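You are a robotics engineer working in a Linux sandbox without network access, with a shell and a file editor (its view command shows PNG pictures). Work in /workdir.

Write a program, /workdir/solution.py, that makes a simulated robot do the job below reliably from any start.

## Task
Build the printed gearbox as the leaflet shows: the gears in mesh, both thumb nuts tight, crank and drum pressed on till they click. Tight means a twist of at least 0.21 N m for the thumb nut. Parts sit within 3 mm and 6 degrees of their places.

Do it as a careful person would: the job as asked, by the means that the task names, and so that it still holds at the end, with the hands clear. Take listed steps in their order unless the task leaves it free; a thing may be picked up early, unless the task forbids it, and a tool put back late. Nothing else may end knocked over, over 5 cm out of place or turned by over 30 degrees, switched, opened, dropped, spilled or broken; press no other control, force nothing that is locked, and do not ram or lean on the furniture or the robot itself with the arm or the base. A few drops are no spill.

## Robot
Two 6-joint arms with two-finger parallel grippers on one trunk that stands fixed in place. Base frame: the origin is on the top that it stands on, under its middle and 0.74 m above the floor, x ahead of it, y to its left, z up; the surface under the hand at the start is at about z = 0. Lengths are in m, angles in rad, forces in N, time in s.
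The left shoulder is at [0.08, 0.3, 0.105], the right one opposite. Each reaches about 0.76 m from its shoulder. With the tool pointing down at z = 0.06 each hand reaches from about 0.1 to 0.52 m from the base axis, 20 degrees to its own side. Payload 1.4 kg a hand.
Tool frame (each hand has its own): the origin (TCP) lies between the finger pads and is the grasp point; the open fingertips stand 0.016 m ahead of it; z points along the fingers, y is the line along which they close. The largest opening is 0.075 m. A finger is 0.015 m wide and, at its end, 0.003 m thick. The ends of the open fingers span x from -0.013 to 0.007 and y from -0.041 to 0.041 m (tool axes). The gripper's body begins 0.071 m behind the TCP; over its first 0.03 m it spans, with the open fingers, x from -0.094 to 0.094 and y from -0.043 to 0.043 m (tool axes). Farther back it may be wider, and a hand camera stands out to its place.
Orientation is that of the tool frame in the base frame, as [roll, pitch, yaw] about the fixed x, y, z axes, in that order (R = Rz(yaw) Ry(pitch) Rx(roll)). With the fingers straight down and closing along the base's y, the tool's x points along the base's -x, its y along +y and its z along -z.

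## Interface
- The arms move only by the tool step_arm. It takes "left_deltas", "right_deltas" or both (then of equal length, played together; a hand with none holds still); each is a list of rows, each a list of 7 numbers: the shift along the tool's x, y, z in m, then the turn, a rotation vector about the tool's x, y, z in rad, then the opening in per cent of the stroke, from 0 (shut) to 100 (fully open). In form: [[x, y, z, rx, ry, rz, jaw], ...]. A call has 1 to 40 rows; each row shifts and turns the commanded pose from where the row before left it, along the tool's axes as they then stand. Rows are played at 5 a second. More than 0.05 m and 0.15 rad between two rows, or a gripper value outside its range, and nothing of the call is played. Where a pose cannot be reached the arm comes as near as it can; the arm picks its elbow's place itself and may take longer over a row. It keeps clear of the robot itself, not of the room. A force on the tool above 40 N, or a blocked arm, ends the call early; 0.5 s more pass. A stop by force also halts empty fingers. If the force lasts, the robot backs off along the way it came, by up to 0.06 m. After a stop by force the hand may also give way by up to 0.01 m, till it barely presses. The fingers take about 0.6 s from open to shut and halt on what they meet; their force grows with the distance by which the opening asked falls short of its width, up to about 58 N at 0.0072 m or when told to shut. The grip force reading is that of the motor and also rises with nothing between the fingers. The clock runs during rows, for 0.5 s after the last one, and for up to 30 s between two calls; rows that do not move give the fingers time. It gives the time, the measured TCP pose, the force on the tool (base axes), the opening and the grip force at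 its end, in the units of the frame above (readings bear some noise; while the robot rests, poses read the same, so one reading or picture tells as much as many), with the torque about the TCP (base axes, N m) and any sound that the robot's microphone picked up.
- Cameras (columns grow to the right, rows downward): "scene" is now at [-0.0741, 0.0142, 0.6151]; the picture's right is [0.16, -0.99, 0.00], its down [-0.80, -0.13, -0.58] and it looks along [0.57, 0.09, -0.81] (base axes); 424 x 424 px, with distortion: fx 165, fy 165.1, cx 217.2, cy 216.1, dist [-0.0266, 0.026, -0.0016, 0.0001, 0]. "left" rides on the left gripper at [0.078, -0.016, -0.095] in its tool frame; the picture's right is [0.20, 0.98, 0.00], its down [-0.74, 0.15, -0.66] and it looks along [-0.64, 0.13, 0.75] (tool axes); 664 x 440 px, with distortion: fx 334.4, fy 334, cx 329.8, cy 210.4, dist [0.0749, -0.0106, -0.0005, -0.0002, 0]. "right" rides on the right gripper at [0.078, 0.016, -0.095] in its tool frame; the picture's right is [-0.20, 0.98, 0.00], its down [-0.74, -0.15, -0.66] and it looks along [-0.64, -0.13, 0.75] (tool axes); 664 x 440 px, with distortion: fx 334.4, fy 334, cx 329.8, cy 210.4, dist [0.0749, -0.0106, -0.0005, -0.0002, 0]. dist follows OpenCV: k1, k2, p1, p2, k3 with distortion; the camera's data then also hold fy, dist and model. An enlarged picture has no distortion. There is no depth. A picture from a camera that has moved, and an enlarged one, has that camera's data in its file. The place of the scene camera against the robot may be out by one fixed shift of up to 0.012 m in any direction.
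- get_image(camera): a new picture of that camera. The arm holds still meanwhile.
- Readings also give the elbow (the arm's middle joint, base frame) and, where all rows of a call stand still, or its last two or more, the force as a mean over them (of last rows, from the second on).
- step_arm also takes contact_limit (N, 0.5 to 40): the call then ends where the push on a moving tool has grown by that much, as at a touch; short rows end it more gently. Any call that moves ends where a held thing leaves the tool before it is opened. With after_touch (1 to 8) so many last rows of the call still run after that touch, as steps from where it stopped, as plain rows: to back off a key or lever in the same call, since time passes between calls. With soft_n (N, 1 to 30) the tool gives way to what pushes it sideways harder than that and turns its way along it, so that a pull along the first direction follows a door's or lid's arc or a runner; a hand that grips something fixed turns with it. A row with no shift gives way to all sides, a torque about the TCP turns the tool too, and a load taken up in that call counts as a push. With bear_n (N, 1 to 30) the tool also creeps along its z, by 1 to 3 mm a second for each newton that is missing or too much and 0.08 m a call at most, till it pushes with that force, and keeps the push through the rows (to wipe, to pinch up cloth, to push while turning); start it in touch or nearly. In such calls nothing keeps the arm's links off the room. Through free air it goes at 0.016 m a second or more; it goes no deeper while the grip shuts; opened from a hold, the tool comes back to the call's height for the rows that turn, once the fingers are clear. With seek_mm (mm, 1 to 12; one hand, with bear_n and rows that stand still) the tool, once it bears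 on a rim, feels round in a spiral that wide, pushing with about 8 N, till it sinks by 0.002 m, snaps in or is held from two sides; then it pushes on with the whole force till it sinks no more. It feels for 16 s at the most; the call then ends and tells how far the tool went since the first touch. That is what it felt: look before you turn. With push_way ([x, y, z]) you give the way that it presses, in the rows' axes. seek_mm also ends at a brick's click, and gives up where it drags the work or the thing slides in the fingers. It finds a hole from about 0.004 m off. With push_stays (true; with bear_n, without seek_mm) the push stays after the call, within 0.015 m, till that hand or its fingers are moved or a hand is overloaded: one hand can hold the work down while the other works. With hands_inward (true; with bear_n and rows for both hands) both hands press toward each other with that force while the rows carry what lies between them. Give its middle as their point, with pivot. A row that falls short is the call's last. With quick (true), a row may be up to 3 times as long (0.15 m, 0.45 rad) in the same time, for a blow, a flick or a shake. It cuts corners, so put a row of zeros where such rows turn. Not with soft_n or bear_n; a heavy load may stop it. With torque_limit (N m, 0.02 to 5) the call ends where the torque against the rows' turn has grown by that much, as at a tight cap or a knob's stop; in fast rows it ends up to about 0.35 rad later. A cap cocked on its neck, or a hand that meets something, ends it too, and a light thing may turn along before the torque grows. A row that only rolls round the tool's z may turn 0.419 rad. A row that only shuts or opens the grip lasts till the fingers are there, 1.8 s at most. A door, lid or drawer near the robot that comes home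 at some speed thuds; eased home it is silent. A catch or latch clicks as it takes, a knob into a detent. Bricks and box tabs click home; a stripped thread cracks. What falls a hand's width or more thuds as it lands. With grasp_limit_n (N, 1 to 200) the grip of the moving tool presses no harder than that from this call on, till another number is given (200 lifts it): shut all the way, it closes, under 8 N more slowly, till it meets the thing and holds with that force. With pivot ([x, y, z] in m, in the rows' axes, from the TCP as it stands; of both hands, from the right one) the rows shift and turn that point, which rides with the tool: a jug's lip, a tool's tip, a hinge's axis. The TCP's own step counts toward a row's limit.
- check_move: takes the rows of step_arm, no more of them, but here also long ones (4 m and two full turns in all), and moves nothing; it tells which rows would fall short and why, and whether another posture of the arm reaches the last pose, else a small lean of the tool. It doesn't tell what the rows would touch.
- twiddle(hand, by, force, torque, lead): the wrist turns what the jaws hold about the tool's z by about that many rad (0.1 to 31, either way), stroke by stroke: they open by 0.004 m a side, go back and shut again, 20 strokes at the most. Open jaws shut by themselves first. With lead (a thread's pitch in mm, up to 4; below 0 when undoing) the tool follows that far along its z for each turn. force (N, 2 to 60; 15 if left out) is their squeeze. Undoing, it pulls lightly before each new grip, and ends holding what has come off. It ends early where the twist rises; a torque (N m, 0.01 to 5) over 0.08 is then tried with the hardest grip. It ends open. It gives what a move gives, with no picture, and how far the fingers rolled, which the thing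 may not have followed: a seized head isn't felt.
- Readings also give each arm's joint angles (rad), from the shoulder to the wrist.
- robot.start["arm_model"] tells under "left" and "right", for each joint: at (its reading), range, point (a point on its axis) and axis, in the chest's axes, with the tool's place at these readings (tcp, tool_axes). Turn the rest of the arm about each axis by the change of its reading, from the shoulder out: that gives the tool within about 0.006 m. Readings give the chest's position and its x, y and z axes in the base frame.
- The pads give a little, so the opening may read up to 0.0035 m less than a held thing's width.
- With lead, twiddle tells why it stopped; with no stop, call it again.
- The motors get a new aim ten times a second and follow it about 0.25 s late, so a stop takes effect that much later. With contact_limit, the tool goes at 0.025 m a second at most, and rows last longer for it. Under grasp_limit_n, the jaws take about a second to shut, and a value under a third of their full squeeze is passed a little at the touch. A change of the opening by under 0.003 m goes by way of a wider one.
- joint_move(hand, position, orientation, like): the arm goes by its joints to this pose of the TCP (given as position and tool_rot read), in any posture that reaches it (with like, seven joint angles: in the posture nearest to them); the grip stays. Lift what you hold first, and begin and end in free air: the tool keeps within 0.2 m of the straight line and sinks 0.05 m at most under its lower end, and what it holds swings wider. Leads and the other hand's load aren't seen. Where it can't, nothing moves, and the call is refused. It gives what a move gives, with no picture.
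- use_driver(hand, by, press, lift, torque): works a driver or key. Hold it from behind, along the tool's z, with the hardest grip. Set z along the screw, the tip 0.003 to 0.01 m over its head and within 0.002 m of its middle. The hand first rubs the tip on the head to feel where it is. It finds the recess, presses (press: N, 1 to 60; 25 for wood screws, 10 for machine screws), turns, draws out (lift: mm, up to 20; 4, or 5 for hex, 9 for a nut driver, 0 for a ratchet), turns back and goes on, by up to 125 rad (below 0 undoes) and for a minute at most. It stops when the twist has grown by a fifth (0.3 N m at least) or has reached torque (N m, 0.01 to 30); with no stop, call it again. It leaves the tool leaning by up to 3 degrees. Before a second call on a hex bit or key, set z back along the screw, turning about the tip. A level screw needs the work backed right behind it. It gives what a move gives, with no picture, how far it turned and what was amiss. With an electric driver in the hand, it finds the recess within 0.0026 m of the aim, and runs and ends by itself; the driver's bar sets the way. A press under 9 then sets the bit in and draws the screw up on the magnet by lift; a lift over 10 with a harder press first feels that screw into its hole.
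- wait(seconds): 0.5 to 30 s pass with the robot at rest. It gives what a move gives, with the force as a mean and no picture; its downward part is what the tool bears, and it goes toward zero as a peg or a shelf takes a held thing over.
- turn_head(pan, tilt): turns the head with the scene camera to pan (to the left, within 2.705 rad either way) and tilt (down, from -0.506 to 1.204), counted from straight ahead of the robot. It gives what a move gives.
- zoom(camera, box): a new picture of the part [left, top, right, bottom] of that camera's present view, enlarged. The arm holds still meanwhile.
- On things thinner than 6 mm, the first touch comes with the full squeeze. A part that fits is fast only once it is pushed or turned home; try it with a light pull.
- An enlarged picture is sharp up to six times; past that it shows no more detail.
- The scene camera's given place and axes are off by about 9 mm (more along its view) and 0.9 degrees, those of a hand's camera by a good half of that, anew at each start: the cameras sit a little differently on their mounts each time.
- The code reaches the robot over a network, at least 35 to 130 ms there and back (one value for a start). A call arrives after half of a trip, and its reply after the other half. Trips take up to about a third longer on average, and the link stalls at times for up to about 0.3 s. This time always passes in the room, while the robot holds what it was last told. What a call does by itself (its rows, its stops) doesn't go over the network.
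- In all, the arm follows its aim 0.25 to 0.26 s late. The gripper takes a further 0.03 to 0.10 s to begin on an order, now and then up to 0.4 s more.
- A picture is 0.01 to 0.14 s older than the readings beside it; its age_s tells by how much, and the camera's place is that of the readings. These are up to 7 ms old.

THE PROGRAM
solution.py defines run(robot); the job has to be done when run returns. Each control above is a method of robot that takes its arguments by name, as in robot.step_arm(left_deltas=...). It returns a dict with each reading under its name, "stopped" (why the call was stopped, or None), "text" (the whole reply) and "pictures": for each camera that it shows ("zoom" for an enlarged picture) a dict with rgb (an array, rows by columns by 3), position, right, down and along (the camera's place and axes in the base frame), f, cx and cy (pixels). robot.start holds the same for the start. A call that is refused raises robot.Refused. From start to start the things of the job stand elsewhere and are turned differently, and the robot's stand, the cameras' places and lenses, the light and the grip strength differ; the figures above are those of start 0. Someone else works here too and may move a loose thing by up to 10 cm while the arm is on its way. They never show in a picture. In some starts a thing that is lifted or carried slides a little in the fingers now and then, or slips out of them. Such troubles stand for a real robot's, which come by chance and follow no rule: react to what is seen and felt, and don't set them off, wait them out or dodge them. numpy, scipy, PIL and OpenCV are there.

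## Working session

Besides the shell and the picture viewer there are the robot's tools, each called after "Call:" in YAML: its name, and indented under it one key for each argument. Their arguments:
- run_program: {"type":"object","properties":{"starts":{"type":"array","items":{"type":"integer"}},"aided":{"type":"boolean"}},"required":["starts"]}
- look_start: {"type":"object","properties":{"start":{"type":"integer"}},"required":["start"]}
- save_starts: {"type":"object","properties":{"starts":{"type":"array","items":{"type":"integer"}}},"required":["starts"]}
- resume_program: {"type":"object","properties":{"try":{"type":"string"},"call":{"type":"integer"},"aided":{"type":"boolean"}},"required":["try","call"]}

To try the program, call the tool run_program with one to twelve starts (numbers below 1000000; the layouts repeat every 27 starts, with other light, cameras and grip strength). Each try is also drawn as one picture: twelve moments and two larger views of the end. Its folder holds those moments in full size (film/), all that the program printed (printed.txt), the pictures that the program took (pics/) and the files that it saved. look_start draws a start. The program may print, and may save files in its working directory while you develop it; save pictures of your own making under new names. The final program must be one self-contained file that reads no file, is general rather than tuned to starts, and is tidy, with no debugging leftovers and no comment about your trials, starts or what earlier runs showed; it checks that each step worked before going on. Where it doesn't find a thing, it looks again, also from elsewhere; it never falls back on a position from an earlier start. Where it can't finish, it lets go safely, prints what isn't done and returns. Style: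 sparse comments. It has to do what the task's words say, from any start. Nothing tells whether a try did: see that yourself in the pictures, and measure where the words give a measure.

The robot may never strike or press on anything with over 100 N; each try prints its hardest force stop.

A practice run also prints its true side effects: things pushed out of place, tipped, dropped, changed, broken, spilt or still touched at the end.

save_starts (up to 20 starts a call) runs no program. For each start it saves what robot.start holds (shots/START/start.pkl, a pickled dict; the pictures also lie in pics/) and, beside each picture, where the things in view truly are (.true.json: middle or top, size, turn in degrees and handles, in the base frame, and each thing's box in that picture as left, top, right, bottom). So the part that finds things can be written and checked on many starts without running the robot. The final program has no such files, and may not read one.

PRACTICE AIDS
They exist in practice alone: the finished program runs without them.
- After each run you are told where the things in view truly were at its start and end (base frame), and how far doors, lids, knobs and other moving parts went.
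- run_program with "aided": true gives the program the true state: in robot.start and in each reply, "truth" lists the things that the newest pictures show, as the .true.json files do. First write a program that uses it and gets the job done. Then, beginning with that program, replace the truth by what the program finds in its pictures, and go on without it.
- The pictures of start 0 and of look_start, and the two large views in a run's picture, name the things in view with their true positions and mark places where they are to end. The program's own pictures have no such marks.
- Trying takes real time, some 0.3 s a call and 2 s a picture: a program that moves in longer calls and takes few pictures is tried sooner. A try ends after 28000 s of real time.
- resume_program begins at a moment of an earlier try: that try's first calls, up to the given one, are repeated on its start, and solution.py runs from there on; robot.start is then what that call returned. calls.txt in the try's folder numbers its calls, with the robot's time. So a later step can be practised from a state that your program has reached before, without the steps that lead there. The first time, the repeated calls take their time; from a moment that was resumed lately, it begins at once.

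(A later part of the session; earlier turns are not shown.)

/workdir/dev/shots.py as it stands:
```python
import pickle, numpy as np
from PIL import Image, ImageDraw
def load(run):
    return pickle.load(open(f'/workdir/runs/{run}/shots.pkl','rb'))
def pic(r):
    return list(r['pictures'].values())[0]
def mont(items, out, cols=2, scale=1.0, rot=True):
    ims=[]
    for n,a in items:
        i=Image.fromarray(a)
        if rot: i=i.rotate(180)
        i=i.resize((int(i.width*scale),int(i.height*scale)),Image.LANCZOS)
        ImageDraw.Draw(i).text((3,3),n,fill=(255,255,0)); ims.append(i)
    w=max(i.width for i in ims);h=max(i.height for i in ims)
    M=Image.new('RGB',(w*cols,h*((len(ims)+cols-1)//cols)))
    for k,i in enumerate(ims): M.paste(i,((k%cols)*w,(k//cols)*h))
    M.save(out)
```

```bash
cd /workdir && cat src/f_room.py src/g_motion.py src/h_stock.py
```

```text
# Upright cylinders around each part: offset along its x, radius, height.
COLUMNS = {'pillar': [(0, 8, 34)], 'long spacer': [(0, 8, 22)], 'short spacer': [(0, 8, 11)], 'thumb nut': [(0, 14, 14)],
           'winding drum': [(0, 20, 18)], 'crank': [(0, 11, 12), (16, 7, 8), (28, 7, 30)],
           'input pinion': [(0, 15, 10), (0, 8, 44.5), (0, 4.8, 56)], 'double gear': [(0, 27.4, 10), (0, 15, 22)],
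           'output gear': [(0, 27.4, 10), (0, 8, 22.2), (0, 4.8, 34)]}


def block(T, half_x, half_y, radius, top, bottom=-1e3, slope=0.):
    """An obstacle: a rounded box that may lean toward its x."""
    return (*T[:2, 3], yaw_of(T), half_x, half_y, radius, top, bottom, slope)


# The camera mast and the arms' feet, with the room that the robot keeps from them.
BODY = [block(flat(28, 0), 0, 0, 27, 700, slope=-.425), block(flat(15, 0), 0, 0, 44, 19),
        *[block(flat(60, y), 34, 97, 0, 57) for y in (-300, 300)]]


def blocks_of(kind, T, margin=0.):
    if kind == 'base':
        return [block(T, 125, 45, margin, 12)] + [block(T @ flat(*SPOTS[k]), 0, 0, 4 + margin, TOPS[k]) for k in SPOTS]
    if kind == 'cover':
        return [block(T, 118, 28, margin, T[2, 3] + 8)]
    if lean_of(T) > 20 * DEG:
        return [block(pose(middle_of(kind, T)), 0, 0, SHAPES[kind].radius + margin, apply(T, SHAPES[kind].vertices)[:, 2].max())]
    return [block(T @ flat(x, 0), 0, 0, r + margin, T[2, 3] + top) for x, r, top in COLUMNS[kind]]


def clearance(blocks, centres, radii):
    """The least distance from the blocks of each set of balls."""
    blocks, flock = np.array(blocks, np.float32), centres.reshape(-1, 3)
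    low, high = flock.min(0), flock.max(0)
    apart = np.linalg.norm(blocks[:, :2] - np.clip(blocks[:, :2], low[:2], high[:2]), axis=1) - blocks[:, 3:6].sum(1)
    x, y, yaw, half_x, half_y, radius, top, bottom, slope = blocks[(apart < 90) & (blocks[:, 6] > low[2] - 90)].T
    X, Y, Z = np.moveaxis(centres.astype(np.float32), -1, 0)[..., None]
    u, v = (X - x) * np.cos(yaw) + (Y - y) * np.sin(yaw) - slope * Z, (Y - y) * np.cos(yaw) - (X - x) * np.sin(yaw)
    side = np.hypot(np.maximum(np.abs(u) - half_x, 0), np.maximum(np.abs(v) - half_y, 0)) - radius
    above = np.maximum(Z - top, bottom - Z)
    distance = np.where((side > 0) & (above > 0), np.hypot(side, above), np.maximum(side, above))
    return (distance.min(-1, initial=90) - radii).min(-1)


def edge_line(along, out):
    """The line out = a + b * along that most of the points lie on, and which of them do."""
    slopes = np.linspace(-.2, .2, 81)
    offsets = out - slopes[:, None] * along
    votes = (np.abs(offsets[:, :, None] - offsets[:, None]) < 4).sum(2) - 20 * np.abs(slopes)[:, None]
    k, i = np.unravel_index(votes.argmax(), votes.shape)
    on = np.abs(offsets[k] - offsets[k, i]) < 7
    return np.median(offsets[k, on]), slopes[k], on


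class Room:
    """The table as the scene camera shows it, the walls, and the leaflet that leans at the back."""
    CELL, CORNER = 4., np.array([-160., -520.])

    def __init__(self, views):
        xs, ys = (self.CORNER[k] + self.CELL * np.arange(n) for k, n in enumerate((280, 340)))
        grid = np.stack([*np.meshgrid(xs, ys, indexing='ij'), np.zeros((len(xs), len(ys)))], -1)
        bare, self.seen = np.zeros((2, *grid.shape[:2]), bool)
        for view in sorted(views, key=lambda v: v.f):
            P = view.pixel(grid)
            bare = np.where(view.usable(P), sample(view.colour('table'), P) > .5, bare)
            self.seen |= view.usable(P)
        bare = cv2.morphologyEx(bare.astype(np.uint8), cv2.MORPH_OPEN, np.ones((3, 3)))
        labels = cv2.connectedComponents(bare, connectivity=4)[1]
        sizes = np.bincount(labels.ravel(), bare.ravel())
        self.bare = (sizes > .15 * sizes.max())[labels]
        self.space = cv2.distanceTransform(self.bare.astype(np.uint8), cv2.DIST_L2, 3) * self.CELL

        rows = (xs > 100) & self.bare.any(1)
        a, b, _ = edge_line(xs[rows], np.where(self.bare, ys, -1e3).max(1)[rows] + self.CELL / 2)
        self.walls = [block(flat(0, a, 0, np.arctan(b)) @ flat(0, 500), 2e3, 500, 5, 2e3)]
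        columns = (ys > -330) & (ys < a + b * 500 - 15) & self.bare.any(0)
        ys, depth = ys[columns], np.where(self.bare.T, xs, -1e3).max(1)[columns] + self.CELL / 2
        far = depth > np.percentile(depth, 92) - 40
        a, b, _ = edge_line(ys[far], depth[far])
        self.walls.append(block(flat(a, 0, 0, -np.arctan(b)) @ flat(500, 0), 500, 2e3, 5, 2e3))
        near = depth < a + b * ys - 40
        if near.sum() > 25:
            a, b, on = edge_line(ys[near], depth[near])
            foot = max(np.split(ys[near][on], np.nonzero(np.diff(ys[near][on]) > 80)[0] + 1), key=len)
            self.walls.append(block(flat(a, 0, 0, -np.arctan(b)) @ flat(100, foot[0] + 215), 100, 225, 5, 280, slope=.42))

    def allowed(self, points):
        """Which of the points lie where a part could."""
        inside = clearance(self.walls, points[:, None] * (1, 1, 0), 0) > 0 if len(points) else True
        return inside & (points[:, 0] > -110) & (points[:, 1] > -380) & (np.hypot(points[:, 0] - 20, points[:, 1]) > 45)

    def cells(self, space=0.):
        """Points all over the table that had this much bare room around them, and which were in sight."""
        index = np.argwhere(self.space[::5, ::5] >= space) * 5
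        points = np.c_[self.CORNER + index * self.CELL, np.zeros(len(index))]
        keep = self.allowed(points)
        return points[keep], self.seen[tuple(index[keep].T)]


# For each part: its width where it is gripped, and the height of the fingertips above its bottom.
GRASPS = {'long spacer': (16, 8), 'short spacer': (16, 2), 'pillar': (16, 17), 'input pinion': (16, 26), 'output gear': (16, 12.5),
          'double gear': (28.3, 12.5), 'thumb nut': (28, 4.5), 'winding drum': (40, 1.5), 'crank': (22, 2), 'cover': (56, 1.5)}
GRASP_YAWS = {'double gear': np.arange(9, 360, 36), 'crank': [0, 150, 165, 180, 195, 210], 'cover': [0, 180]}
YAWS = np.arange(0, 360, 12) * DEG
TILTS = np.array([0, 8, -10, 16, -20, 24, -30, 32, -38, 40, 48]) * DEG
PAD = np.array([1., 0., 9.])
SALUTE, TUCK = np.array([[0, -35, 85, 62, 90, 0], [0, -15, 100, 80, 90, 0]]) * DEG
HIGH = 74.


class Trouble(Exception):
    """A step that has to be tried afresh."""


class NoWay(Trouble):
    """A move that was given up before it began."""


class Part:
    def __init__(self, kind, T, spot=None):
        self.kind, self.T, self.spot = kind, T, spot


def grasps(kind, tilt):
    """Poses of the tool in the part's frame."""
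    R = tool_down(np.array(GRASP_YAWS[kind])[:, None] * DEG if kind in GRASP_YAWS else YAWS[:, None], tilt)
    return pose(UP * (GRASPS[kind][1] + 7 * np.cos(tilt) + 6 * abs(np.sin(tilt))) - R @ PAD, R)


class Mover:
    """Knows where things are, and moves one arm at a time among them."""

    def __init__(self, robot):
        self.robot, self.calibration = robot, Calibration()
        self.head = Head(robot, self.calibration)
        self.arms = [Arm(robot, hand, self.calibration) for hand in ('left', 'right')]
        self.room, self.loose, self.built, self.shunned = None, [], [], []

    @property
    def base(self):
        return self.calibration.base

    def obstacles(self, arm, without=None):
        other = self.arms[arm is self.arms[0]]
        centres, radii = other.balls(SALUTE * (0, 1, 1, 1, 1, 1), 75)
        blocks = [block(pose(c), 0, 0, r + 5, c[2] + r, c[2] - r) for c, r in zip(centres, radii - 8) if r > 12]
        blocks += [block(flat(*other.chain.foot), 0, 0, 57, 125), *BODY, *self.room.walls, *blocks_of('base', self.base)]
        for part in self.built:
            blocks += blocks_of(part.kind, self.base @ part.T) * (part is not without)
        for part in self.loose:
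            blocks += blocks_of(part.kind, part.T, 2) * (part is not without)
        return blocks

    @staticmethod
    def leeway(arm, q, blocks, gap=None):
        centres, radii = arm.balls(q, gap)
        hand = len(radii) - sum(map(len, arm.limbs))
        turret = clearance([block(flat(*arm.chain.foot), 0, 0, 58, 125)], centres[..., :hand, :], radii[:hand])
        return np.min([clearance(blocks, centres, radii), turret, (centres[..., 2] - radii)[..., radii > 1.5].min(-1) - 7], 0)

    def costs(self, arm, ways, blocks, gap):
        """How awkward each way (a few poses of the tool) is; infinite where it cannot be gone."""
        q = arm.chain.solve(ways)
        margin, cost = arm.margin(q).min(1), np.full(len(q), np.inf)
        ok = margin > .025
        if ok.any():
            leeway = self.leeway(arm, q[ok], blocks, gap).min(1)
            cost[ok] = np.where(leeway > .5, 8 * np.exp(-np.abs(leeway) / 3) + np.exp(-np.abs(leeway) / 15), np.inf)
            cost[ok] += 3 * np.exp(-margin[ok] / .06) + .08 * q[ok, 0, 5] ** 2 + 2 * (q[ok, 0, 4] - np.pi / 2) ** 2
        return cost + self.aversion(arm, ways[:, 0])

    def aversion(self, arm, poses):
        """A cost for being near a pose from which something has failed."""
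        apart = [np.linalg.norm((poses - T)[:, :3] * (1, 1, 1, 1 / 80), axis=(1, 2)) for culprit, T in self.shunned if culprit is arm]
        return sum(4 * np.exp(-(a / .35) ** 2) for a in apart)

    @staticmethod
    def in_view(arm, poses, points):
        """Which points the hand's camera has before it, clear of the fingers, from each pose."""
        cameras = poses @ arm.eye
        X = (points - cameras[..., None, :3, 3]) @ cameras[..., :3, :3]
        return (np.abs(X[..., 0]) < .9 * X[..., 2]) & (X[..., 1] > -.58 * X[..., 2]) & (X[..., 1] < .25 * X[..., 2]) & (X[..., 2] < 420)

    def view_of_base(self, arm, poses):
        return self.in_view(arm, poses, apply(self.base, box(np.linspace(-125, 125, 7), (-45, 0, 45), [12]))).mean(-1)

    @staticmethod
    def lowest(arm, q):
        centres, radii = arm.balls(q)
        return (centres[..., 2] - radii).min(-1)

    def rise(self, arm, q, blocks):
        """Joint angles from q up to where the hand passes over everything on the table."""
        T, lack = arm.chain.forward(q), HIGH - self.lowest(arm, q)
        if lack < 1:
            return q[None]
        out, best = np.r_[unit(T[:2, 3] - arm.chain.foot), 0], (-np.inf, q[None])
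        for tilt, back in ((0, 0), (8, 0), (16, 0), (0, 30), (8, 30), (25, 10), (16, 50), (-10, 0), (0, -30), (-15, -30)):
            top = pose(T[:3, 3] + lack * UP - back * out, rot(np.cross(out, UP) * tilt * DEG) @ T[:3, :3])
            if arm.margin(arm.chain.solve(top)) > 0:
                path = arm.chain.solve(between(T, shifted(top, UP * (HIGH - self.lowest(arm, arm.chain.solve(top)))), 6))
                if arm.margin(path[1:]).min() > .02:
                    leeway = self.leeway(arm, path, blocks)
                    if leeway.min() > min(leeway[0] - .5, 12):
                        return path
                    best = max(best, (leeway[1:].min(), path), key=lambda b: b[0])
        return best[1]

    def travel(self, arm, goal, then=()):
        """Takes the hand over everything to a pose or to joint angles, if it can go on from there to the
        poses in then. The other arm makes way first."""
        other = self.arms[arm is self.arms[0]]
        if goal is not SALUTE and np.abs(other.q - SALUTE).max() > .25:
            self.travel(other, SALUTE)
        arm.regain()
        blocks = self.obstacles(arm)
        up, down = (self.rise(arm, q, blocks) for q in (arm.q, arm.chain.solve(goal) if goal.ndim == 2 else goal))
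        a, b = up[-1], down[-1]
        tucked = [np.r_[q[0], TUCK[1:5], q[5]] for q in (a, b)]
        routes, arrival = [], [*down[::-1][1:], *map(arm.chain.solve, then)]
        for stops in ([], tucked[:1], tucked[1:], tucked, [TUCK], [tucked[0], TUCK, tucked[1]]):
            stops = [a, *stops, b]
            path = np.vstack([np.linspace(p, q, 14) for p, q in zip(stops, stops[1:])])
            leeway = np.minimum(self.leeway(arm, path, blocks), 2 * (self.lowest(arm, path) - min(HIGH, *self.lowest(arm, path[[0, -1]])) + 15))
            if leeway.min() > min(leeway[0] - 2, -3):
                routes.append((max(min(leeway[0] - 2, leeway[-1] - 2, 15) - leeway.min(), 0), stops, path[::len(path) // 20 + 1]))
        for lack, stops, samples in sorted(routes, key=lambda route: route[0]):
            barred = self.barred(arm, [*up[1:], *samples, b, *arrival])
            if not barred:
                log('  travel', arm.name, 'stops', len(stops), 'lack', float(lack))  #DEV
                return arm.follow(np.vstack([up[1:-1], stops, down[::-1][1:]]))
            if barred <= len(arrival) + 1:
                break
        self.shunned.append((arm, [arm.chain.forward(b), *then][-1]))
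        raise NoWay('there is no free way')

    def barred(self, arm, path):
        """How many of the last joint angles of a path the robot's own body keeps the arm from."""
        rows = arm.rows(arm.chain.forward(np.array([q - arm.error(q) for q in path[-40:]])))[0]
        try:
            text = self.robot.check_move(**{arm.name + '_deltas': rows})['text']
        except self.robot.Refused as refusal:
            log('  check refused', refusal)  #DEV
            return 0
        if 'every row' not in text: log('  check', len(rows), text[:200])  #DEV
        first = re.search(r'row (\d+): the arm would meet', text)
        return len(rows) + 1 - int(first[1]) if first else 0


# The leaflet's order: the part, its pin or post, and the height of its seat (for a nut, where its thread takes).
Step = namedtuple('Step', 'kind spot height')
STEPS = [Step(*step) for step in (
    ('long spacer', 'D', 12), ('short spacer', 'C', 12), ('input pinion', 'A', 12), ('double gear', 'B', 12),
    ('double gear', 'C', 23), ('short spacer', 'B', 34), ('output gear', 'D', 34), *[('pillar', post, 12) for post in POSTS],
    ('cover', 'posts', 46), ('thumb nut', 'threaded 1', 61), ('thumb nut', 'threaded 2', 61), ('crank', 'A', 58), ('winding drum', 'D', 58))]
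TILES = [(300, 130), (60, 130), (540, 130), (300, -190), (300, 450), (60, -190), (60, 450), (540, -190), (540, 450)]


def shade(kind):
    """A rough solid of a part that only hides what lies behind it."""
    if kind == 'cover':
        return SHAPES[kind].solids
    return [(rod(r + .7, 0, top + .5, x=x, n=14), COLOUR[kind], None) for x, r, top in COLUMNS[kind]]


class Surveyor(Mover):
    """Finds the base and the loose parts."""
    stale = False

    def scan(self):
        views = [self.head.look()] + [self.head.look((*tile, 0), 215) for tile in TILES]
        for arm in self.arms:
            centres, radii = arm.balls(arm.q, 75)
            for view in views:
                view.hide_balls(centres, radii * .9 + 3)
        return views

    def spot_base(self, views):
        for view in views[1:]:
            fit = find_base(view, self.room.allowed)
            if fit:
                self.calibration.set_base(fit.T)
                self.head.learn(view, fit, True)
                log('base from afar', pz(self.base), truth('base'))  #DEV
                return
        raise Trouble('the base is not to be seen')

    def begin(self):
        for arm in self.arms:
            if self.room:
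                self.travel(arm, SALUTE)
            else:
                arm.follow([TUCK, SALUTE])
        views = self.scan()
        self.room = Room(views)
        self.spot_base(views)
        for arm in self.arms[::-1]:
            self.calibrate(arm)
        for view in views:
            view.camera = self.head.camera
        self.room = Room(views)
        self.take_stock(views[1:])
        self.stale = False
        self.search()
        return True

    def survey(self):
        """Looks the whole table over afresh."""
        for arm in self.arms:
            self.travel(arm, SALUTE)
        views = self.scan()
        if self.calibration.cover[-1, -1] > 25:
            self.spot_base(views)
        self.loose = [part for part in self.loose if not any(view.usable(view.pixel(middle_of(part.kind, part.T))) for view in views)]
        self.take_stock(views[1:])
        self.stale = False
        self.search()

    def missing(self):
        kinds = [step.kind for step in STEPS]
        for part in self.built + self.loose + [arm.held for arm in self.arms if arm.held]:
            kinds.remove(part.kind)
        return kinds

    def beside_base(self, points):
        return self.room.allowed(points) & (np.abs(apply(inv(self.base), points)[:, :2]) > (125, 45)).any(1)

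    def take_stock(self, views):
        known = [(2, part.kind, part.T) for part in self.loose]
        for quality, kind, T in distinct(known + [s for view in views for s in find_parts(view, sorted(set(self.missing())), self.beside_base)])[len(known):]:
            if kind in self.missing():
                self.loose.append(Part(kind, T))
                log('  stock', kind, quality, pz(T), truth(kind, middle_of(kind, T)))  #DEV

    def search(self):
        """Looks with the hands' cameras for what is missing, first where the scene camera does not see."""
        cells, seen = self.room.cells()
        need = np.where(seen, 1., 8.)
        for _ in range(10):
            if not self.missing():
                return
            log('search for', self.missing())  #DEV
            choices = []
            for arm in self.arms:
                poses = np.array([pose((*arm.chain.foot, 170) + rot(UP * bearing) @ (radius, 0, 0), tool_down(bearing + yaw, tilt))
                                  for bearing in np.arange(-135, 136, 22.5) * DEG for radius in (130, 200, 280, 350) for yaw in (-1.5, 0, 1.5) for tilt in (0, -.4)])
                q = arm.chain.solve(poses)
                ok = arm.margin(q) > .05
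                ok[ok] = self.leeway(arm, q[ok], self.obstacles(arm)) > 20
                choices += [(covered @ need, arm, T, covered) for T, covered in zip(poses[ok], self.in_view(arm, poses[ok], cells))]
            _, arm, T, covered = max(choices, key=lambda choice: choice[0])
            need[covered] *= .1
            try:
                self.travel(arm, T)
            except Trouble:
                continue
            view = arm.look()
            view.hide_balls(*[a[-19:-6] for a in arm.balls(arm.q)])
            snap('search', view)  #DEV
            self.take_stock([view])

    def calibrate(self, arm):
        """Looks at the base from a few poses, the first of them well clear of everything."""
        for height, along, roll in ((175, 0, 0), (125, -50, .9), (115, 50, -.9)):
            poses = np.array([pose(apply(self.base, (along + u, v, height)), tool_down(yaw, tilt))
                              for u in (-40, 0, 40) for v in (-110, -55, 0, 55, 110) for yaw in YAWS for tilt in (0, .25, .5)])
            blocks = self.obstacles(arm)
            q = arm.chain.solve(poses)
            poses, q = poses[arm.margin(q) > .12], q[arm.margin(q) > .12]
            cost = np.exp((min(height - 100, 50) - self.leeway(arm, q, blocks)) / 10) * .3 - 2 * self.view_of_base(arm, poses)
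            cost += (q[:, 5] - roll) ** 2 + 1.5 * (1 + poses[:, 2, 2]) + np.linalg.norm(poses[:, :3, 3] - apply(self.base, (along, 0, height)), axis=1) / 150
            self.travel(arm, poses[(cost + self.aversion(arm, poses)).argmin()])
            view = arm.look()
            if height == 175:
                arm.find_fingers(view)
            try:
                self.sight_base(arm, view)
            except Trouble:
                self.shunned.append((arm, arm.T))
                raise

    def sight_base(self, arm, view):
        """The base's pose as this view shows it."""
        shape = Shape(SHAPES['base'].solids + [(apply(part.T, v), *rest) for part in self.built for v, *rest in shade(part.kind)], BASE_LINES)
        for part in self.loose:
            view.hide([v for v, *_ in shade(part.kind)], part.T, 4)
        if arm.held:
            view.hide(SHAPES[arm.held.kind].hulls, arm.T @ arm.held.T, 4)
        self.calibration.loosen_base(.05, .15)
        for attempt in range(2):
            sigma = 1.5 * arm.doubt(self.base, True) + (.3, .3, .3, 1, 1, 1)
            fit = fit_plate(view, shape, self.base, sigma)
            log('  base', arm.name, 'sigma', sigma, 'share', fit.share, 'support', fit.support, 'n', int(fit.count), 'miss', twist(inv(self.base) @ fit.T) / np.repeat([DEG, 1], 3))  #DEV
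            snap('base', view, fit)  #DEV
            if fit.share > .45 and fit.support > .25 and fit.count > 50:
                return arm.learn(view, fit, True)
            self.calibration.loosen_base(3, 10)
        self.stale = True
        raise Trouble('the base is not where it was')

    def sight_part(self, arm, part):
        """Finds a loose part from close by; tells how far from its known place it was."""
        kind, before = part.kind, part.T
        for guess in (before, None):
            if guess is None:
                others = [(2, other.kind, other.T) for other in self.loose if other is not part]
                sights = distinct(others + find_parts(arm.look(), [kind], self.beside_base))[len(others):]
                if not sights:
                    break
                guess = sights[0][2]
            view = arm.look(middle_of(kind, guess), SHAPES[kind].radius + 28)
            if kind == 'cover':
                fit = fit_plate(view, SHAPES[kind], guess, (1.2, 1.2, 5, 15, 15, 3))
                score = fit.support * 1.4
            else:
                score, T = glimpse(view, kind, guess @ flat(0, 0, 0, np.array([-12, 0, 12] if kind in TURNS else [0]) * DEG), 22)
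                fit = locate(view, kind, T, (1.2, 1.2, 10, 5, 5, 2.5), 4)
            snap(kind, view, fit)  #DEV
            log('  sight', kind, 'score', float(score), 'share', fit.share, 'moved', fit.T[:3, 3] - part.T[:3, 3], pz(fit.T), truth(kind, middle_of(kind, fit.T)))  #DEV
            if score > .35 and fit.share > .55:
                part.T = upright(arm.learn(view, fit))
                return np.linalg.norm((part.T - before)[:2, 3])
        self.loose.remove(part)
        self.stale = True
        raise Trouble(f'the {kind} is not where it was')
```

```bash
cd /workdir && cat src/i_job.py src/j_build.py dev/z_dev.py dev/x7.py build.py
```

```text
WHEELS, PINION_PHASE = ('double gear', 'output gear'), {'input pinion': 0., 'double gear': 9 * DEG}
SNAPPING = ('crank', 'winding drum')
RELAY = 5.


def lift_of(step):
    """How far above its seat a part first meets what it goes on."""
    return (68 if step.kind in ('cover', *SNAPPING) else TOPS[step.spot]) - step.height


class Picker(Surveyor):
    """Takes parts from the table."""

    def seat_poses(self, step):
        spins = {'cover': np.array([0, np.pi]), 'crank': np.zeros(1)}.get(step.kind, YAWS)
        if step.kind in WHEELS:
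            # A gap of the wheel has to face a tooth of the pinion that drives it.
            driver = [part for part in self.built if part.kind in PINION_PHASE][-1]
            spins = (9 + 18 * np.arange(20)) * DEG - (yaw_of(driver.T) + PINION_PHASE[driver.kind]) / 2
        return self.base @ flat(*SPOTS.get(step.spot, (0, 0)), step.height, spins)

    def pick_costs(self, arm, part, tilt):
        """Ways down to a part, each as the grasp and two poses above it, and their costs."""
        G = part.T @ grasps(part.kind, tilt)
        top = SHAPES[part.kind].vertices[:, 2].max() - GRASPS[part.kind][1]
        ways = np.stack([G @ flat(0, 0, -back) for back in (0, top / 2 + 4, top + 22)], 1)
        return ways, self.costs(arm, ways, self.obstacles(arm, part), min(GRASPS[part.kind][0] + 18, 75))

    def place_costs(self, arm, grasp, step):
        seats, lift = self.seat_poses(step), lift_of(step) + 11
        ways = np.stack([shifted(seats @ grasp, UP * up) for up in (3.5, lift / 2, lift)], 1)
        cost = self.costs(arm, ways, self.obstacles(arm), GRASPS[step.kind][0] + 8) + 2 * (1 - self.view_of_base(arm, ways[:, 2])) ** 2
        return seats, ways, cost + np.exp((lean_of(-grasp) / DEG - 26) / 4)

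    def onward(self, arm, step, tilt):
        """What it costs to bring a part to its seat in each grasp, at worst by way of the table."""
        tried = grasps(step.kind, tilt)[:None if step.kind == 'crank' else 1]
        return np.minimum([self.place_costs(arm, grasp, step)[2].min() for grasp in tried], RELAY) + 5 * tilt ** 2

    def plan(self, parts, step, onward):
        """The cost, arm, part, tilt and way of the easiest pick; onward keeps what has been worked out."""
        best = np.inf,
        for tilt in TILTS:
            for arm in self.arms * int(5 * tilt ** 2 < best[0]):
                if (arm, tilt) not in onward:
                    onward[arm, tilt] = self.onward(arm, step, tilt)
                for part in parts * int(onward[arm, tilt].min() < best[0]):
                    ways, costs = self.pick_costs(arm, part, tilt)
                    costs += onward[arm, tilt]
                    best = min(best, (costs.min(), arm, part, tilt, ways[costs.argmin()]), key=lambda plan: plan[0])
        return best

    def fetch(self, step):
        """Picks up the part that is easiest to bring to its seat; gives the arm that holds it."""
        onward = {}
        best = self.plan([part for part in self.loose if part.kind == step.kind], step, onward)
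        if best[0] == np.inf:
            self.stale = True
            raise Trouble(f'no {step.kind} is in reach')
        _, arm, part, tilt, way = best
        log('STEP', *step[:2], arm.name, 'cost', float(best[0]), 'tilt', tilt / DEG, pz(part.T))  #DEV
        self.pick(arm, part, tilt, way, onward[arm, tilt])
        return arm

    def pick(self, arm, part, tilt, way, onward):
        width = GRASPS[part.kind][0]
        arm.opening = min(width + 18, 75)
        self.travel(arm, way[-1], way[:1])
        for look in range(5):
            moved = self.sight_part(arm, part)
            if moved > 25:
                raise Trouble(f'the {part.kind} has been moved')
            ways, costs = self.pick_costs(arm, part, tilt)
            costs += onward - onward.min() + 2 * np.linalg.norm(ways[:, 0, :3, 0] - arm.T[:3, 0], axis=1)
            grasp, near, hover = ways[costs.argmin()]
            if costs.min() > 12:
                self.shunned.append((arm, way[0]))
                raise Trouble(f'the {part.kind} is out of reach')
            if look and moved < 2.5:
                break
            arm.line(hover @ flat(0, 0, 10), speed=15)
        arm.line(near, grasp, speed=10)
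        arm.settle(grasp, PAD)
        log('  grasp miss', apply(inv(grasp), apply(arm.T, PAD)) - PAD)  #DEV
        arm.grip(0)
        log('  gap', float(arm.gap), 'of', width)  #DEV
        if not width - 5 < arm.gap < width + 3:
            arm.grip(min(width + 18, 75))
            arm.line(hover, speed=15)
            self.shunned.append((arm, grasp))
            raise Trouble(f'the fingers missed the {part.kind}')
        self.loose.remove(part)
        H = inv(arm.T) @ part.T
        arm.held = Part(part.kind, shifted(H, (0, -apply(H, UP * GRASPS[part.kind][1])[1], 0)))
        arm.line(shifted(arm.T, UP * 4), hover, speed=15)

    def sight_held(self, arm):
        part = arm.held
        T = arm.T @ part.T
        view = arm.look(middle_of(part.kind, T), SHAPES[part.kind].radius + 10)
        if part.kind == 'cover':
            fit = fit_plate(view, SHAPES['cover'], arm.T @ part.T, (2, 3, 1, 3, 1.5, 2))
        else:
            fit = locate(view, part.kind, arm.T @ part.T, (2, 2, 8, 2, 2, 2), 3)
        snap('held', view, fit)  #DEV
        log('  held', part.kind, 'share', fit.share, 'n', int(fit.count), 'support', fit.support, 'moved', twist(inv(T) @ fit.T) / np.repeat([DEG, 1], 3), 'lean', lean_of(fit.T) / DEG, truth(part.kind, middle_of(part.kind, fit.T)))  #DEV
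        if fit.share < .4:
            raise Trouble(f'the {part.kind} is not well held')
        part.T = inv(arm.T) @ fit.T

    def set_down(self, arm, step):
        """Puts the held part on a free patch of the table from where it can be brought to its seat."""
        kind, grasp, blocks = arm.held.kind, inv(arm.held.T), self.obstacles(arm)
        cells = self.room.cells(SHAPES[kind].radius + 12)[0]
        room = clearance(blocks, cells[:, None] + 4 * UP, SHAPES[kind].radius)
        ease = np.min([((np.linalg.norm(cells[:, :2] - other.chain.foot, axis=1) - 290) / 90) ** 2 + self.onward(other, step, 0).min() for other in self.arms], 0)
        ease += np.where(room > 12, 4 * np.exp(-room / 20), np.inf)
        best = np.argsort(ease)[:24]
        rests = np.concatenate([flat(*cell[:2], 0, YAWS[::2]) for cell in cells[best]])
        ways = np.stack([shifted(rests @ grasp, UP * lift) for lift in (0, 35)], 1)
        costs = self.costs(arm, ways, blocks, GRASPS[kind][0] + 8) + np.repeat(ease[best], len(YAWS[::2]))
        if costs.min() == np.inf:
            raise Trouble(f'there is no room for the {kind}')
        onward = {}
        k = min(np.argsort(costs)[:30], key=lambda k: costs[k] + min(self.plan([Part(kind, rests[k])], step, onward)[0], 20))
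        log('SET DOWN', kind, pz(rests[k]), 'cost', float(costs[k]))  #DEV
        self.travel(arm, ways[k, 1], ways[k, :1])
        self.sight_held(arm)
        goal = rests[k] @ inv(arm.held.T)
        arm.line(shifted(goal, UP * 8), speed=10)
        arm.line(shifted(goal, UP * -1.5), speed=6, free=False)
        self.loose.append(Part(kind, rests[k]))
        arm.grip(GRASPS[kind][0] + 18)
        arm.line(arm.T @ flat(0, 0, -35), speed=15, free=False)

    def holder(self):
        """The arm that has a part in its fingers, if any."""
        for arm in self.arms:
            if arm.held and arm.gap < GRASPS[arm.held.kind][0] * .4:
                arm.held, self.stale = None, True
        return next((arm for arm in self.arms if arm.held), None)


class Job(Picker):
    """Puts the parts on the base."""

    def place(self, arm, step):
        kind, lift = step.kind, lift_of(step)
        seats, ways, costs = self.place_costs(arm, inv(arm.held.T), step)
        if costs.min() > RELAY + 1:
            return self.set_down(arm, step)
        seat, way = inv(self.base) @ seats[costs.argmin()], ways[costs.argmin()]
        lookout = way[2]
        if kind == 'cover':
            sides = np.array([[shifted(way[2], self.base[:3, 1] * side)] for side in (-60, 60)])
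            lookout = sides[self.costs(arm, sides, self.obstacles(arm), None).argmin(), 0]
        self.travel(arm, lookout, way[:1])
        for attempt in range(3):
            self.sight_held(arm)
            goal = self.sight_base(arm, arm.look()) @ seat @ inv(arm.held.T)
            tip = arm.held.T[:3, 3]
            arm.line(shifted(goal, UP * (lift + 6)), speed=10)
            arm.line(shifted(goal, UP * (lift + 2.5)), speed=10)
            arm.settle(shifted(goal, UP * (lift + 2.5)), tip, .7, 3)
            log('  over', apply(arm.T, tip) - apply(goal, tip), rotvec(arm.T[:3, :3] @ goal[:3, :3].T) / DEG)  #DEV
            if DEV.get('aided'): arm.look(); log('  true', truth(kind, middle_of(kind, arm.T @ arm.held.T)), truth('base', middle_of('base', goal @ arm.held.T @ inv(seat))))  #DEV
            if self.lower(arm, goal, lift):
                break
            arm.line(shifted(goal, UP * (lift + 10)), speed=10, free=False)
            arm.regain()
            if kind == 'cover':
                arm.line(lookout, speed=15)
        else:
            self.shunned.append((arm, way[0]))
            raise Trouble(f'the {kind} does not go on')
        arm.grip(GRASPS[kind][0] + 8)
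        self.built.append(Part(kind, seat, step.spot))
        arm.line(shifted(goal, UP * (lift + 10)), speed=15, free=False)
        arm.regain()
        self.sight_seated(arm, self.built[-1])

    def sight_seated(self, arm, part):
        view = arm.look()
        T = self.sight_base(arm, view) @ part.T
        shape = solid(None, SHAPES['pillar'].hulls, [SHAPES['pillar'].outlines[0][0]]) if part.kind == 'pillar' else None
        fit = locate(view, part.kind, T, (1, 1, 10, 1, 1, 5), 4, shape)
        snap('seated', view, fit)  #DEV
        log('  seated', part.kind, 'share', fit.share, 'n', int(fit.count), 'off', twist(inv(T) @ fit.T) / np.repeat([DEG, 1], 3), truth(part.kind, middle_of(part.kind, T)))  #DEV
        if PERIOD.get(part.kind) and fit.share > .4:
            part.T = part.T @ flat(0, 0, 0, yaw_of(inv(T) @ fit.T))
        return (inv(T) @ fit.T)[2, 3]

    def lower(self, arm, goal, lift):
        """Lets the held part down from just over its pin. Where it catches, it is twisted, and then the hole is felt for."""
        kind, tip = arm.held.kind, arm.held.T[:3, 3]
        seat, is_nut = apply(goal, tip), kind == 'thumb nut'
        above = lambda: (apply(arm.T, tip) - seat)[2]
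        arm.heard = ''
        for level in [*np.arange(lift - 6.5, 3, -13), -2.5]:
            if above() < level + 2:
                continue
            aim = shifted(goal, UP * level)
            stuck = lambda: above() > max(level + 2.2, 0 if is_nut else 2.2)
            arm.line(aim, speed=6, free=False)
            log('  lower', float(level), apply(arm.T, tip) - seat, 'F', arm.force)  #DEV
            if kind != 'cover' and (is_nut or stuck()):
                swings = spun(aim, seat, np.array([-8, 8, 0] if kind in WHEELS else [-20, 20, 0]) * DEG)
                arm.line(*swings[arm.margin(arm.chain.solve(swings)) > .02], aim, speed=6, free=False)
                log('  twisted', apply(arm.T, tip) - seat, 'F', arm.force)  #DEV
            if stuck():
                arm.bear(8, seek_mm=4)
                log('  seek', apply(arm.T, tip) - seat, 'F', arm.force)  #DEV
                break
        if above() > (1.2 if is_nut else 2.5):
            return False
        for depth in (5, 8, 11) * (kind in SNAPPING):
            if not re.search('snap|click', arm.heard):
                arm.line(shifted(goal, -UP * depth), speed=6, free=False)
                log('  press', depth, apply(arm.T, tip) - seat, 'F', arm.force)  #DEV
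        return True

    def strokes(self, arm, nut, tilt):
        """The longest run of grasps, clockwise round a nut, that this arm can pass through, and its cost."""
        seat = self.base @ flat(*SPOTS[nut.spot], 55)
        G = spun(seat @ grasps(nut.kind, tilt)[0], seat[:3, 3], np.arange(120) * 6 * DEG)
        costs = np.tile(self.costs(arm, np.stack([G[:60], shifted(G[:60], UP * 28)], 1), self.obstacles(arm, nut), 38), 2)
        run = max(np.split(np.arange(120), np.nonzero(costs > costs.min() + 2)[0]), key=len)[1:41]
        return (costs[run].mean() + 5 * tilt ** 2 + (12 / len(run)) ** 2 if len(run) > 8 else np.inf), arm, G[run]

    def tighten(self, nut):
        """Screws a nut down stroke by stroke till it is tight."""
        cost, arm, arc = min((self.strokes(arm, nut, tilt) for tilt in TILTS[:8] for arm in self.arms), key=lambda plan: plan[0])
        if cost == np.inf:
            raise Trouble('the thumb nut is out of reach')
        log('TIGHTEN', nut.spot, arm.name, 'cost', float(cost), 'arc', 6 * len(arc), 'tilt', lean_of(-arc[0]) / DEG)  #DEV
        middle = len(arc) // 2
        arm.opening = 40
        self.travel(arm, shifted(arc[middle], UP * 28), arc[middle:middle + 1])
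        arc = self.sight_base(arm, arm.look()) @ inv(self.base) @ arc
        arm.line(shifted(arc[middle], UP * 2.5), speed=10)
        first, last = (self.barred(arm, arm.chain.solve(half)) for half in (arc[middle::-1], arc[middle:]))
        arc, at = arc[first:len(arc) - last], middle - first
        if len(arc) < 9:
            self.shunned.append((arm, arm.T))
            raise NoWay('the thumb nut cannot be turned from here')
        idle, turned, limit = [], 0, .24
        while turned < 9 * 360:
            arm.line(*shifted(arc[at::-1], UP * 2.5), spin=.145)
            arm.grip(0)
            if not 23 < arm.gap < 31:
                arm.grip(40)
                raise Trouble('the fingers missed the thumb nut')
            try:
                arm.line(*shifted(arc[1:-3], UP * np.linspace(2, 0, len(arc) - 4)[:, None]), spin=.13, free=False, torque_limit=limit)
                idle.append(arm.torque[2])
                at, tight = len(arc) - 4, False
            except Stopped:
                at = np.linalg.norm((arc - arm.T)[:, :3, :3], axis=(1, 2)).argmin()
                at, tight = self.snug(arm, arc, at, max(.45, np.median(idle or 0) + .35))
                limit = min(limit + .05, .4)
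            turned += 6 * at
            log('  stroke', int(turned), 'Tz %.2f' % arm.torque[2], 'F', arm.force, 'miss', apply(arm.T, PAD) - apply(arc[at], PAD), 'gap', float(arm.gap), DEV.pop('snug', ''))  #DEV
            arm.grip(38)
            if tight:
                break
        arm.line(shifted(arm.T, UP * 28), speed=15, free=False)
        arm.regain()
        nut.T = flat(*SPOTS[nut.spot], 54)
        if self.sight_seated(arm, nut) > 3 or not tight:
            raise Trouble('the thumb nut does not screw down')
        return True

    @staticmethod
    def snug(arm, arc, at, torque):
        """Turns on by small steps till the twist is there; tells where it ended and whether it is."""
        for at in range(at + 1, min(at + 5, len(arc))):
            for T in between(arc[at - 1], arc[at], 3)[1:]:
                arm.line(T, speed=6, free=False)
                DEV.setdefault('snug', []).append(float(arm.torque[2]))  #DEV
                if arm.torque[2] > torque:
                    return at, True
        return at, False

    def mount(self, step):
        arm = self.holder()
        if self.stale:
            self.survey()
        if len(self.built) <= STEPS.index(step):
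            self.place(arm or self.fetch(step), step)
        return len(self.built) > STEPS.index(step)

    @staticmethod
    def persist(attempt, *arguments):
        """Repeats an attempt till it has worked."""
        reason, patience = 'it cannot be brought there', 40
        while patience > 0:
            try:
                patience -= 1
                if attempt(*arguments):
                    return
                patience -= 6
            except (Trouble, Stopped) as trouble:
                reason, patience = trouble, patience - (0 if isinstance(trouble, NoWay) else 4)
                log('TROUBLE', repr(trouble))  #DEV
        raise Trouble(reason)
import time, pickle, os, sys, traceback
np.set_printoptions(precision=1, suppress=True, linewidth=220)
LOG = open('log.txt', 'w')
DEV = dict(t=0., calls=0, pics=0, truth=[], start=time.time())
def log(*a):
    print('[%d %.0fs]' % (DEV['calls'], DEV['t']), *['%.2f' % x if isinstance(x, (float, np.floating)) else x for x in a], file=LOG, flush=True)
def keep(name, obj):
    os.makedirs('keep', exist_ok=True)
    pickle.dump(obj, open('keep/%03d_%s.pkl' % (DEV['calls'], name), 'wb'))
def pz(T):
    return '(%.1f %.1f %.1f yaw %.1f lean %.1f)' % (*T[:3, 3], yaw_of(T) / DEG, lean_of(T) / DEG)
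def show(view, fits, scale=1, crop=None, gamma=.7):
    im = cv2.resize((255*(view.rgb/255.)**gamma).astype(np.uint8), None, fx=scale, fy=scale, interpolation=cv2.INTER_CUBIC)
    b = cv2.resize(view.blind, im.shape[1::-1]) > 0; im[b] = im[b] * .7 + np.array([50, 0, 0])
    for f in fits:
        if not hasattr(f, 'X'): continue
        P = view.project(apply(f.M, f.X)) if hasattr(f, 'M') else view.pixel(apply(f.T, f.X))
        for p, m, w, c in zip(P, f.miss, f.weight, f.colour):
            col = (255, 0, 0) if abs(m) > 1.2 or w < .2 else (0, 255, 255) if c >= 0 else (255, 255, 0)
            x, y = np.round((p + .5) * scale - .5).astype(int); im[max(y,0):max(y + 2, 0), max(x,0):max(x + 2, 0)] = col
    return im
def snap(name, view, *fits):
    os.makedirs('snap', exist_ok=True)
    cv2.imwrite('snap/%03d_%s.jpg' % (DEV['calls'], name.replace(' ', '_')), show(view, [f for f in fits if f is not None])[..., ::-1], [1, 90])
class Spy:
    def __init__(s, robot):
        s.robot, s.start, s.Refused = robot, robot.start, robot.Refused
        DEV['truth'] = robot.start.get('truth', [])
    def __getattr__(s, name):
        def call(**kw):
            r = getattr(s.robot, name)(**kw)
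            DEV['calls'] += 1; DEV['t'] = r.get('t', DEV['t']); DEV['reply'] = r
            if r.get('truth'): DEV['truth'] = r['truth']
            if r.get('pictures'):
                os.makedirs('raw', exist_ok=True)
                p = dict(list(r['pictures'].values())[0]); p['rgb'] = cv2.imencode('.png', p['rgb'])[1]
                pickle.dump({**r, 'pictures': p}, open('raw/%03d.pkl' % DEV['calls'], 'wb'))
            extra = [l for l in r['text'].split('\n') if l and not l.startswith(('stopped in', 't:', 'left_', 'right_', 'chest', 'head', 'left joints allow', 'right joints allow', 'stops so far'))]
            if name not in ('zoom', 'check_move') and (extra or r.get('stopped')):
                log('   <', name, {k: v for k, v in kw.items() if 'deltas' not in k}, r.get('stopped'), ' / '.join(extra)[:600])
            return r
        return call
def truth(kind, near=None):
    name = {'base': 'gearbox base', 'cover': 'gearbox cover'}.get(kind, kind)
    c = [t for t in DEV['truth'] if t['name'] == name]
    if not c: return 'no truth'
    t = min(c, key=lambda t: 0 if near is None else np.linalg.norm(np.array(t['centre']) * 1e3 - near))
    d = np.array(t['centre']) * 1e3
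    return 'truth %s%s yaw %s tilt %s' % (d, '' if near is None else ' err %s' % (near - d), t.get('yaw'), t.get('tilt'))

class JobPickler(pickle.Pickler):
    def persistent_id(s, o):
        if isinstance(o, Spy): return 'spy'
        if isinstance(o, type) and globals().get(o.__name__) is o and o.__module__ == __name__: return o.__name__
def keep_job(job, name='job'):
    os.makedirs('keep', exist_ok=True)
    for c in [job.head, *job.arms]:
        c.lens = {k: (np.broadcast_to(np.uint8(0), v.shape) if k == 'rgb' else v) for k, v in c.lens.items()}
    JobPickler(open('keep/%03d_%s.pkl' % (DEV['calls'], name), 'wb')).dump(job)
def load_job(spy, run, call, name='job'):
    import glob
    class U(pickle.Unpickler):
        def persistent_load(s, k): return spy if k == 'spy' else globals()[k]
    DEV['calls'] = call
    return U(open(glob.glob('/workdir/runs/%s/keep/%03d_%s.pkl' % (run, call, name))[0], 'rb')).load()
def run(robot):
    job = Job(Spy(robot))
    DEV['aided'] = bool(DEV['truth'])
    try:
        job.persist(job.begin)
        keep_job(job)
        for step in STEPS:
            job.persist(job.mount, step)
            if step.kind == 'thumb nut':
                job.persist(job.tighten, job.built[-1])
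            keep_job(job)
        for arm in job.arms: job.travel(arm, SALUTE)
        log('DONE')
    except Exception:
        log(traceback.format_exc())
    job.scan()
    keep('moves', DEV['moves'])
    log('real', time.time() - DEV['start'])
"""build.py [final | dev/file.py ...] -> solution.py"""
import sys, glob, re
src = ''.join(open(f).read() for f in sorted(glob.glob('/workdir/src/[a-y]_*.py')))
if sys.argv[1:] == ['final']:
    src = ''.join(l for l in src.splitlines(True) if not l.rstrip().endswith('#DEV'))
else:
    src += '\n\n' + open('/workdir/dev/z_dev.py').read() + ''.join('\n\n' + open(f).read() for f in sys.argv[1:])
open('/workdir/solution.py', 'w').write(src)
compile(src, 'solution.py', 'exec')
print(src.count('\n'), 'lines')
```

```bash
cd /workdir && cat dev/ov.sh dev/lib.py dev/sn.py; grep -n "STEP\|TROUBLE\|SET DOWN\|seated\|TIGHTEN\|heard" runs/030_start8/log.txt | cut -c1-210 | head -70
```

```text
#!/bin/bash
# ov.sh run [starts...] : troubles of each try
r=$1; shift
for s in ${@:-$(ls -d /workdir/runs/${r}_start* | sed 's/.*start//' | sort -n)}; do f=/workdir/runs/${r}_start$s/log.txt; echo "== $s: $(grep -c STEP $f) picks, $(grep -c twisted $f) twists, $(grep -c '  seek' $f) seeks, $(tail -1 $f)"; grep -e TROUBLE -e Error -e 'SET DOWN' -e 'search for' -e 'heard: [^s]' -e 'stopped in' $f | grep -v 'torque grew' | sed "s/TROUBLE //; s/< step_arm//; s/; the commanded pose is now the measured one//" | cut -c1-${W:-130} | awk '{k=$0; sub(/^\[[^]]*\]/,"",k); if (k!=p) print; else n++; p=k}' | head -${N:-14}; done
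import os, glob
os.environ['OMP_NUM_THREADS']='1'; os.environ['OPENBLAS_NUM_THREADS']='1'
for _f in sorted(glob.glob('/workdir/src/[a-y]_*.py')): exec(compile(open(_f).read(), _f, 'exec'))
from shots import load, pic, mont
import pickle, time, sys
np.set_printoptions(precision=2, suppress=True, linewidth=200)
RUNS=['007_start1','007_start6','007_start8','008_start3','008_start12','008_start13','008_start16']
def show(view, fits, scale=1, crop=None, gamma=.7):
    im = cv2.resize((255*(view.rgb/255.)**gamma).astype(np.uint8), None, fx=scale, fy=scale, interpolation=cv2.INTER_CUBIC)
    b = cv2.resize(view.blind, im.shape[1::-1]) > 0; im[b] = im[b] * .7 + np.array([50, 0, 0])
    allp=[]
    for f in fits:
        if not hasattr(f, 'X'): continue
        P = view.pixel(apply(f.T, f.X)); allp.append(P)
        for p, m, w, c in zip(P, f.miss, f.weight, f.colour):
            col = (255, 0, 0) if abs(m) > 1.2 or w < .2 else (0, 255, 255) if c >= 0 else (255, 255, 0)
            x, y = np.round((p + .5) * scale - .5).astype(int); im[max(y,0):y + 2, max(x,0):x + 2] = col
    if crop and allp:
        P = np.vstack(allp) * scale; c = (P.min(0) + P.max(0)) / 2
        im = cv2.getRectSubPix(im, (crop, crop), (float(int(c[0])), float(int(c[1]))))
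    return im
def undist(p):
    if 'dist' not in p: return p
    K=np.array([[p['f'],0,p['cx']],[0,p['fy'],p['cy']],[0,0,1]]);K2=K.copy();K2[1,1]=p['f']
    q={k:v for k,v in p.items() if k!='dist'}; q['rgb']=cv2.undistort(p['rgb'],K,np.array(p['dist'],float),None,K2); return q
def raw(run, n):
    r = pickle.load(open(f'/workdir/runs/{run}/raw/{n:03d}.pkl', 'rb')); p = r['pictures']; p['rgb'] = cv2.imdecode(p['rgb'], 1); r['pictures'] = {'zoom': p}; return r
def load_job(run, call=None):
    class R: start=pickle.load(open('/workdir/shots/0/start.pkl','rb'))
    class U(pickle.Unpickler):
        def persistent_load(s, k): return R if k == 'spy' else globals()[k]
    fs=sorted(glob.glob(f'/workdir/runs/{run}/keep/*_job.pkl')); ns=[int(f.split('/')[-1][:3]) for f in fs]
    k=max([i for i,n in enumerate(ns) if call is None or n<=call] or [0])
    return U(open(fs[k],'rb')).load()
def hand_view(job, run, n, name):
    p=raw(run,n)['pictures']['zoom']; arm=job.arms[name=='right']
    q=arm.chain.solve(camera_of(p)@inv(arm.mount)); arm.angles=q; arm.slack=0*q; v=View(p,arm.table); v.camera=arm.camera
    return arm,v
def log(*a): pass
def snap(*a): pass
def truth(*a): return ''
def pz(T): return '(%.1f %.1f %.1f yaw %.1f lean %.1f)' % (*T[:3, 3], yaw_of(T) / DEG, lean_of(T) / DEG)
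DEV={}
"""sn.py run cols scale pattern..."""
import sys,glob,cv2
sys.path.insert(0,'/workdir/dev')
from shots import mont
run=glob.glob('/workdir/runs/'+sys.argv[1])[0]; fs=[f for p in sys.argv[4:] for f in sorted(glob.glob(f'{run}/snap/{p}.jpg'))]
mont([(f.split('/')[-1][:-4],cv2.imread(f)[...,::-1].copy()) for f in fs],'/workdir/pics/a.png',int(sys.argv[2]),float(sys.argv[3])); print(len(fs))
31:[32 41s] STEP long spacer D left cost 1.32 tilt 8.00 (193.2 -108.2 0.0 yaw -0.2 lean 0.0)
46:[56 97s]   seated long spacer share 0.85 n 35 off [-0.1  0.   0.4  0.3 -0.3 -0.9] truth [324. 126.  23.] err [2.6 0.3 0. ] yaw -124.0 tilt 0
47:[56 97s] STEP short spacer C left cost 2.66 tilt 8.00 (432.5 6.0 0.0 yaw -0.8 lean 0.0)
63:[82 133s]   seated short spacer share 0.76 n 26 off [-0.2 -0.2 -0.5  0.4 -0.2 -0.2] truth [322. 164.  18.] err [ 3.   0.1 -0.4] yaw 126.0 tilt 0
64:[82 133s] STEP input pinion A left cost 7.42 tilt -30.00 (432.6 489.0 0.0 yaw 12.8 lean 0.0)
79:[107 168s]   seated input pinion share 0.79 n 34 off [ 0.2  0.4  5.5  0.1 -0.1  1.8] truth [318. 240.  40.] err [3.5 1.8 0.3] yaw -154.0 tilt 0
80:[107 168s] STEP double gear B left cost 0.89 tilt 0.00 (165.4 415.0 0.0 yaw 16.5 lean 0.0)
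96:[129 201s]   seated double gear share 0.78 n 167 off [-0.   0.1 35.8  0.  -0.3 -0.6] truth [320. 202.  23.] err [ 1.9  3.1 -0.5] yaw 54.0 tilt 0
97:[129 201s] STEP double gear C left cost 1.05 tilt 0.00 (186.6 299.3 0.0 yaw 2.7 lean 0.0)
112:[154 241s]   seated double gear share 0.85 n 181 off [ 0.1  0.2 35.6 -0.2 -0.1 -0.2] truth [322. 164.  34.] err [ 1.3  3.  -0.6] yaw 148.0 tilt 0
113:[154 241s] STEP short spacer B left cost 2.84 tilt -10.00 (326.0 -118.5 0.0 yaw -0.2 lean 0.0)
145:[199 353s]   seated short spacer share 0.17 n 7 off [ 0.1  0.  -0.6  0.3 -0.4 -1.3] truth [263. 207.   6.] err [57.9 -1.9 33.6] yaw -76.0 tilt 180
146:[199 353s] STEP output gear D left cost 0.93 tilt 0.00 (207.1 116.6 0.0 yaw 8.6 lean 0.0)
159:[218 379s]   seated output gear share 0.98 n 140 off [ 0.3 -0.2 18.1  0.2 -0.7 -0.8] truth [324. 126.  51.] err [1.4 2.9 0.1] yaw 29.0 tilt 0
160:[218 379s] STEP pillar threaded 1 left cost 1.35 tilt 8.00 (177.9 -25.6 0.0 yaw -0.2 lean 0.0)
178:[242 417s]   seated pillar share 0.75 n 31 off [ 0.1 -0.3  0.9 -0.2  0.  -0.4] truth [299. 287.  29.] err [ 1.1  3.4 -0.2] yaw -108.0 tilt 0
179:[242 417s] STEP pillar plain 1 left cost 1.37 tilt 8.00 (349.4 13.5 0.0 yaw 0.3 lean 0.0)
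195:[265 447s]   seated pillar share 0.61 n 26 off [ 0.1 -0.2  2.5  0.   0.2 -0.2] truth [332. 289.  29.] err [ 1.9  3.3 -0.4] yaw -114.0 tilt 0
196:[265 447s] STEP pillar plain 2 right cost 1.62 tilt 16.00 (433.0 -194.7 0.0 yaw 0.0 lean 0.0)
214:[292 486s]   seated pillar share 0.75 n 33 off [ 0.1 -0.3  1.5  0.1  0.   0.6] truth [309.  77.  29.] err [ 2.2  3.6 -0.7] yaw -86.0 tilt 0
215:[292 486s] STEP pillar threaded 2 right cost 2.18 tilt 16.00 (421.0 -74.2 0.0 yaw -0.7 lean 0.0)
233:[319 523s]   seated pillar share 0.68 n 27 off [ 0.2 -0.2  0.4 -0.1 -0.1  0.4] truth [343.  78.  29.] err [ 0.8  2.7 -1. ] yaw -125.0 tilt 0
234:[319 523s] STEP cover posts left cost 1.11 tilt 0.00 (457.0 161.1 0.0 yaw 99.5 lean 0.0)
249:[343 558s]   seated cover share 0.65 n 114 off [ 0.   0.2 -0.   0.8  0.   0. ] truth [321. 184.  50.] err [0.8 1.4 0.4] yaw -87.0 tilt 0
250:[343 558s] STEP thumb nut threaded 1 left cost 0.66 tilt 8.00 (362.0 -43.3 0.0 yaw 4.3 lean 0.0)
264:[363 585s]   seated thumb nut share 0.97 n 84 off [ 0.   0.2  8.7  0.4 -0.3  0.3] truth [299. 287.  68.] err [ 0.9  2.3 -0. ] yaw 7.0 tilt 0
265:[363 585s] TIGHTEN threaded 1 left cost 2.19 arc 240 tilt 0.00
281:[415 796s] TROUBLE Stopped('out of reach')
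282:[415 796s] TIGHTEN threaded 1 left cost 2.19 arc 240 tilt 0.00
288:[428 816s] TROUBLE Stopped('out of reach')
289:[428 816s] TIGHTEN threaded 1 left cost 2.19 arc 240 tilt 0.00
295:[440 836s] TROUBLE Stopped('out of reach')
296:[440 836s] TIGHTEN threaded 1 left cost 2.19 arc 240 tilt 0.00
302:[454 858s] TROUBLE Stopped('out of reach')
303:[454 858s] TIGHTEN threaded 1 left cost 2.19 arc 240 tilt 0.00
309:[468 881s] TROUBLE Stopped('out of reach')
310:[468 881s] TIGHTEN threaded 1 left cost 2.19 arc 240 tilt 0.00
316:[481 902s] TROUBLE Stopped('out of reach')
317:[481 902s] TIGHTEN threaded 1 left cost 2.19 arc 240 tilt 0.00
323:[493 921s] TROUBLE Stopped('out of reach')
324:[493 921s] TIGHTEN threaded 1 left cost 2.19 arc 240 tilt 0.00
330:[505 941s] TROUBLE Stopped('out of reach')
```

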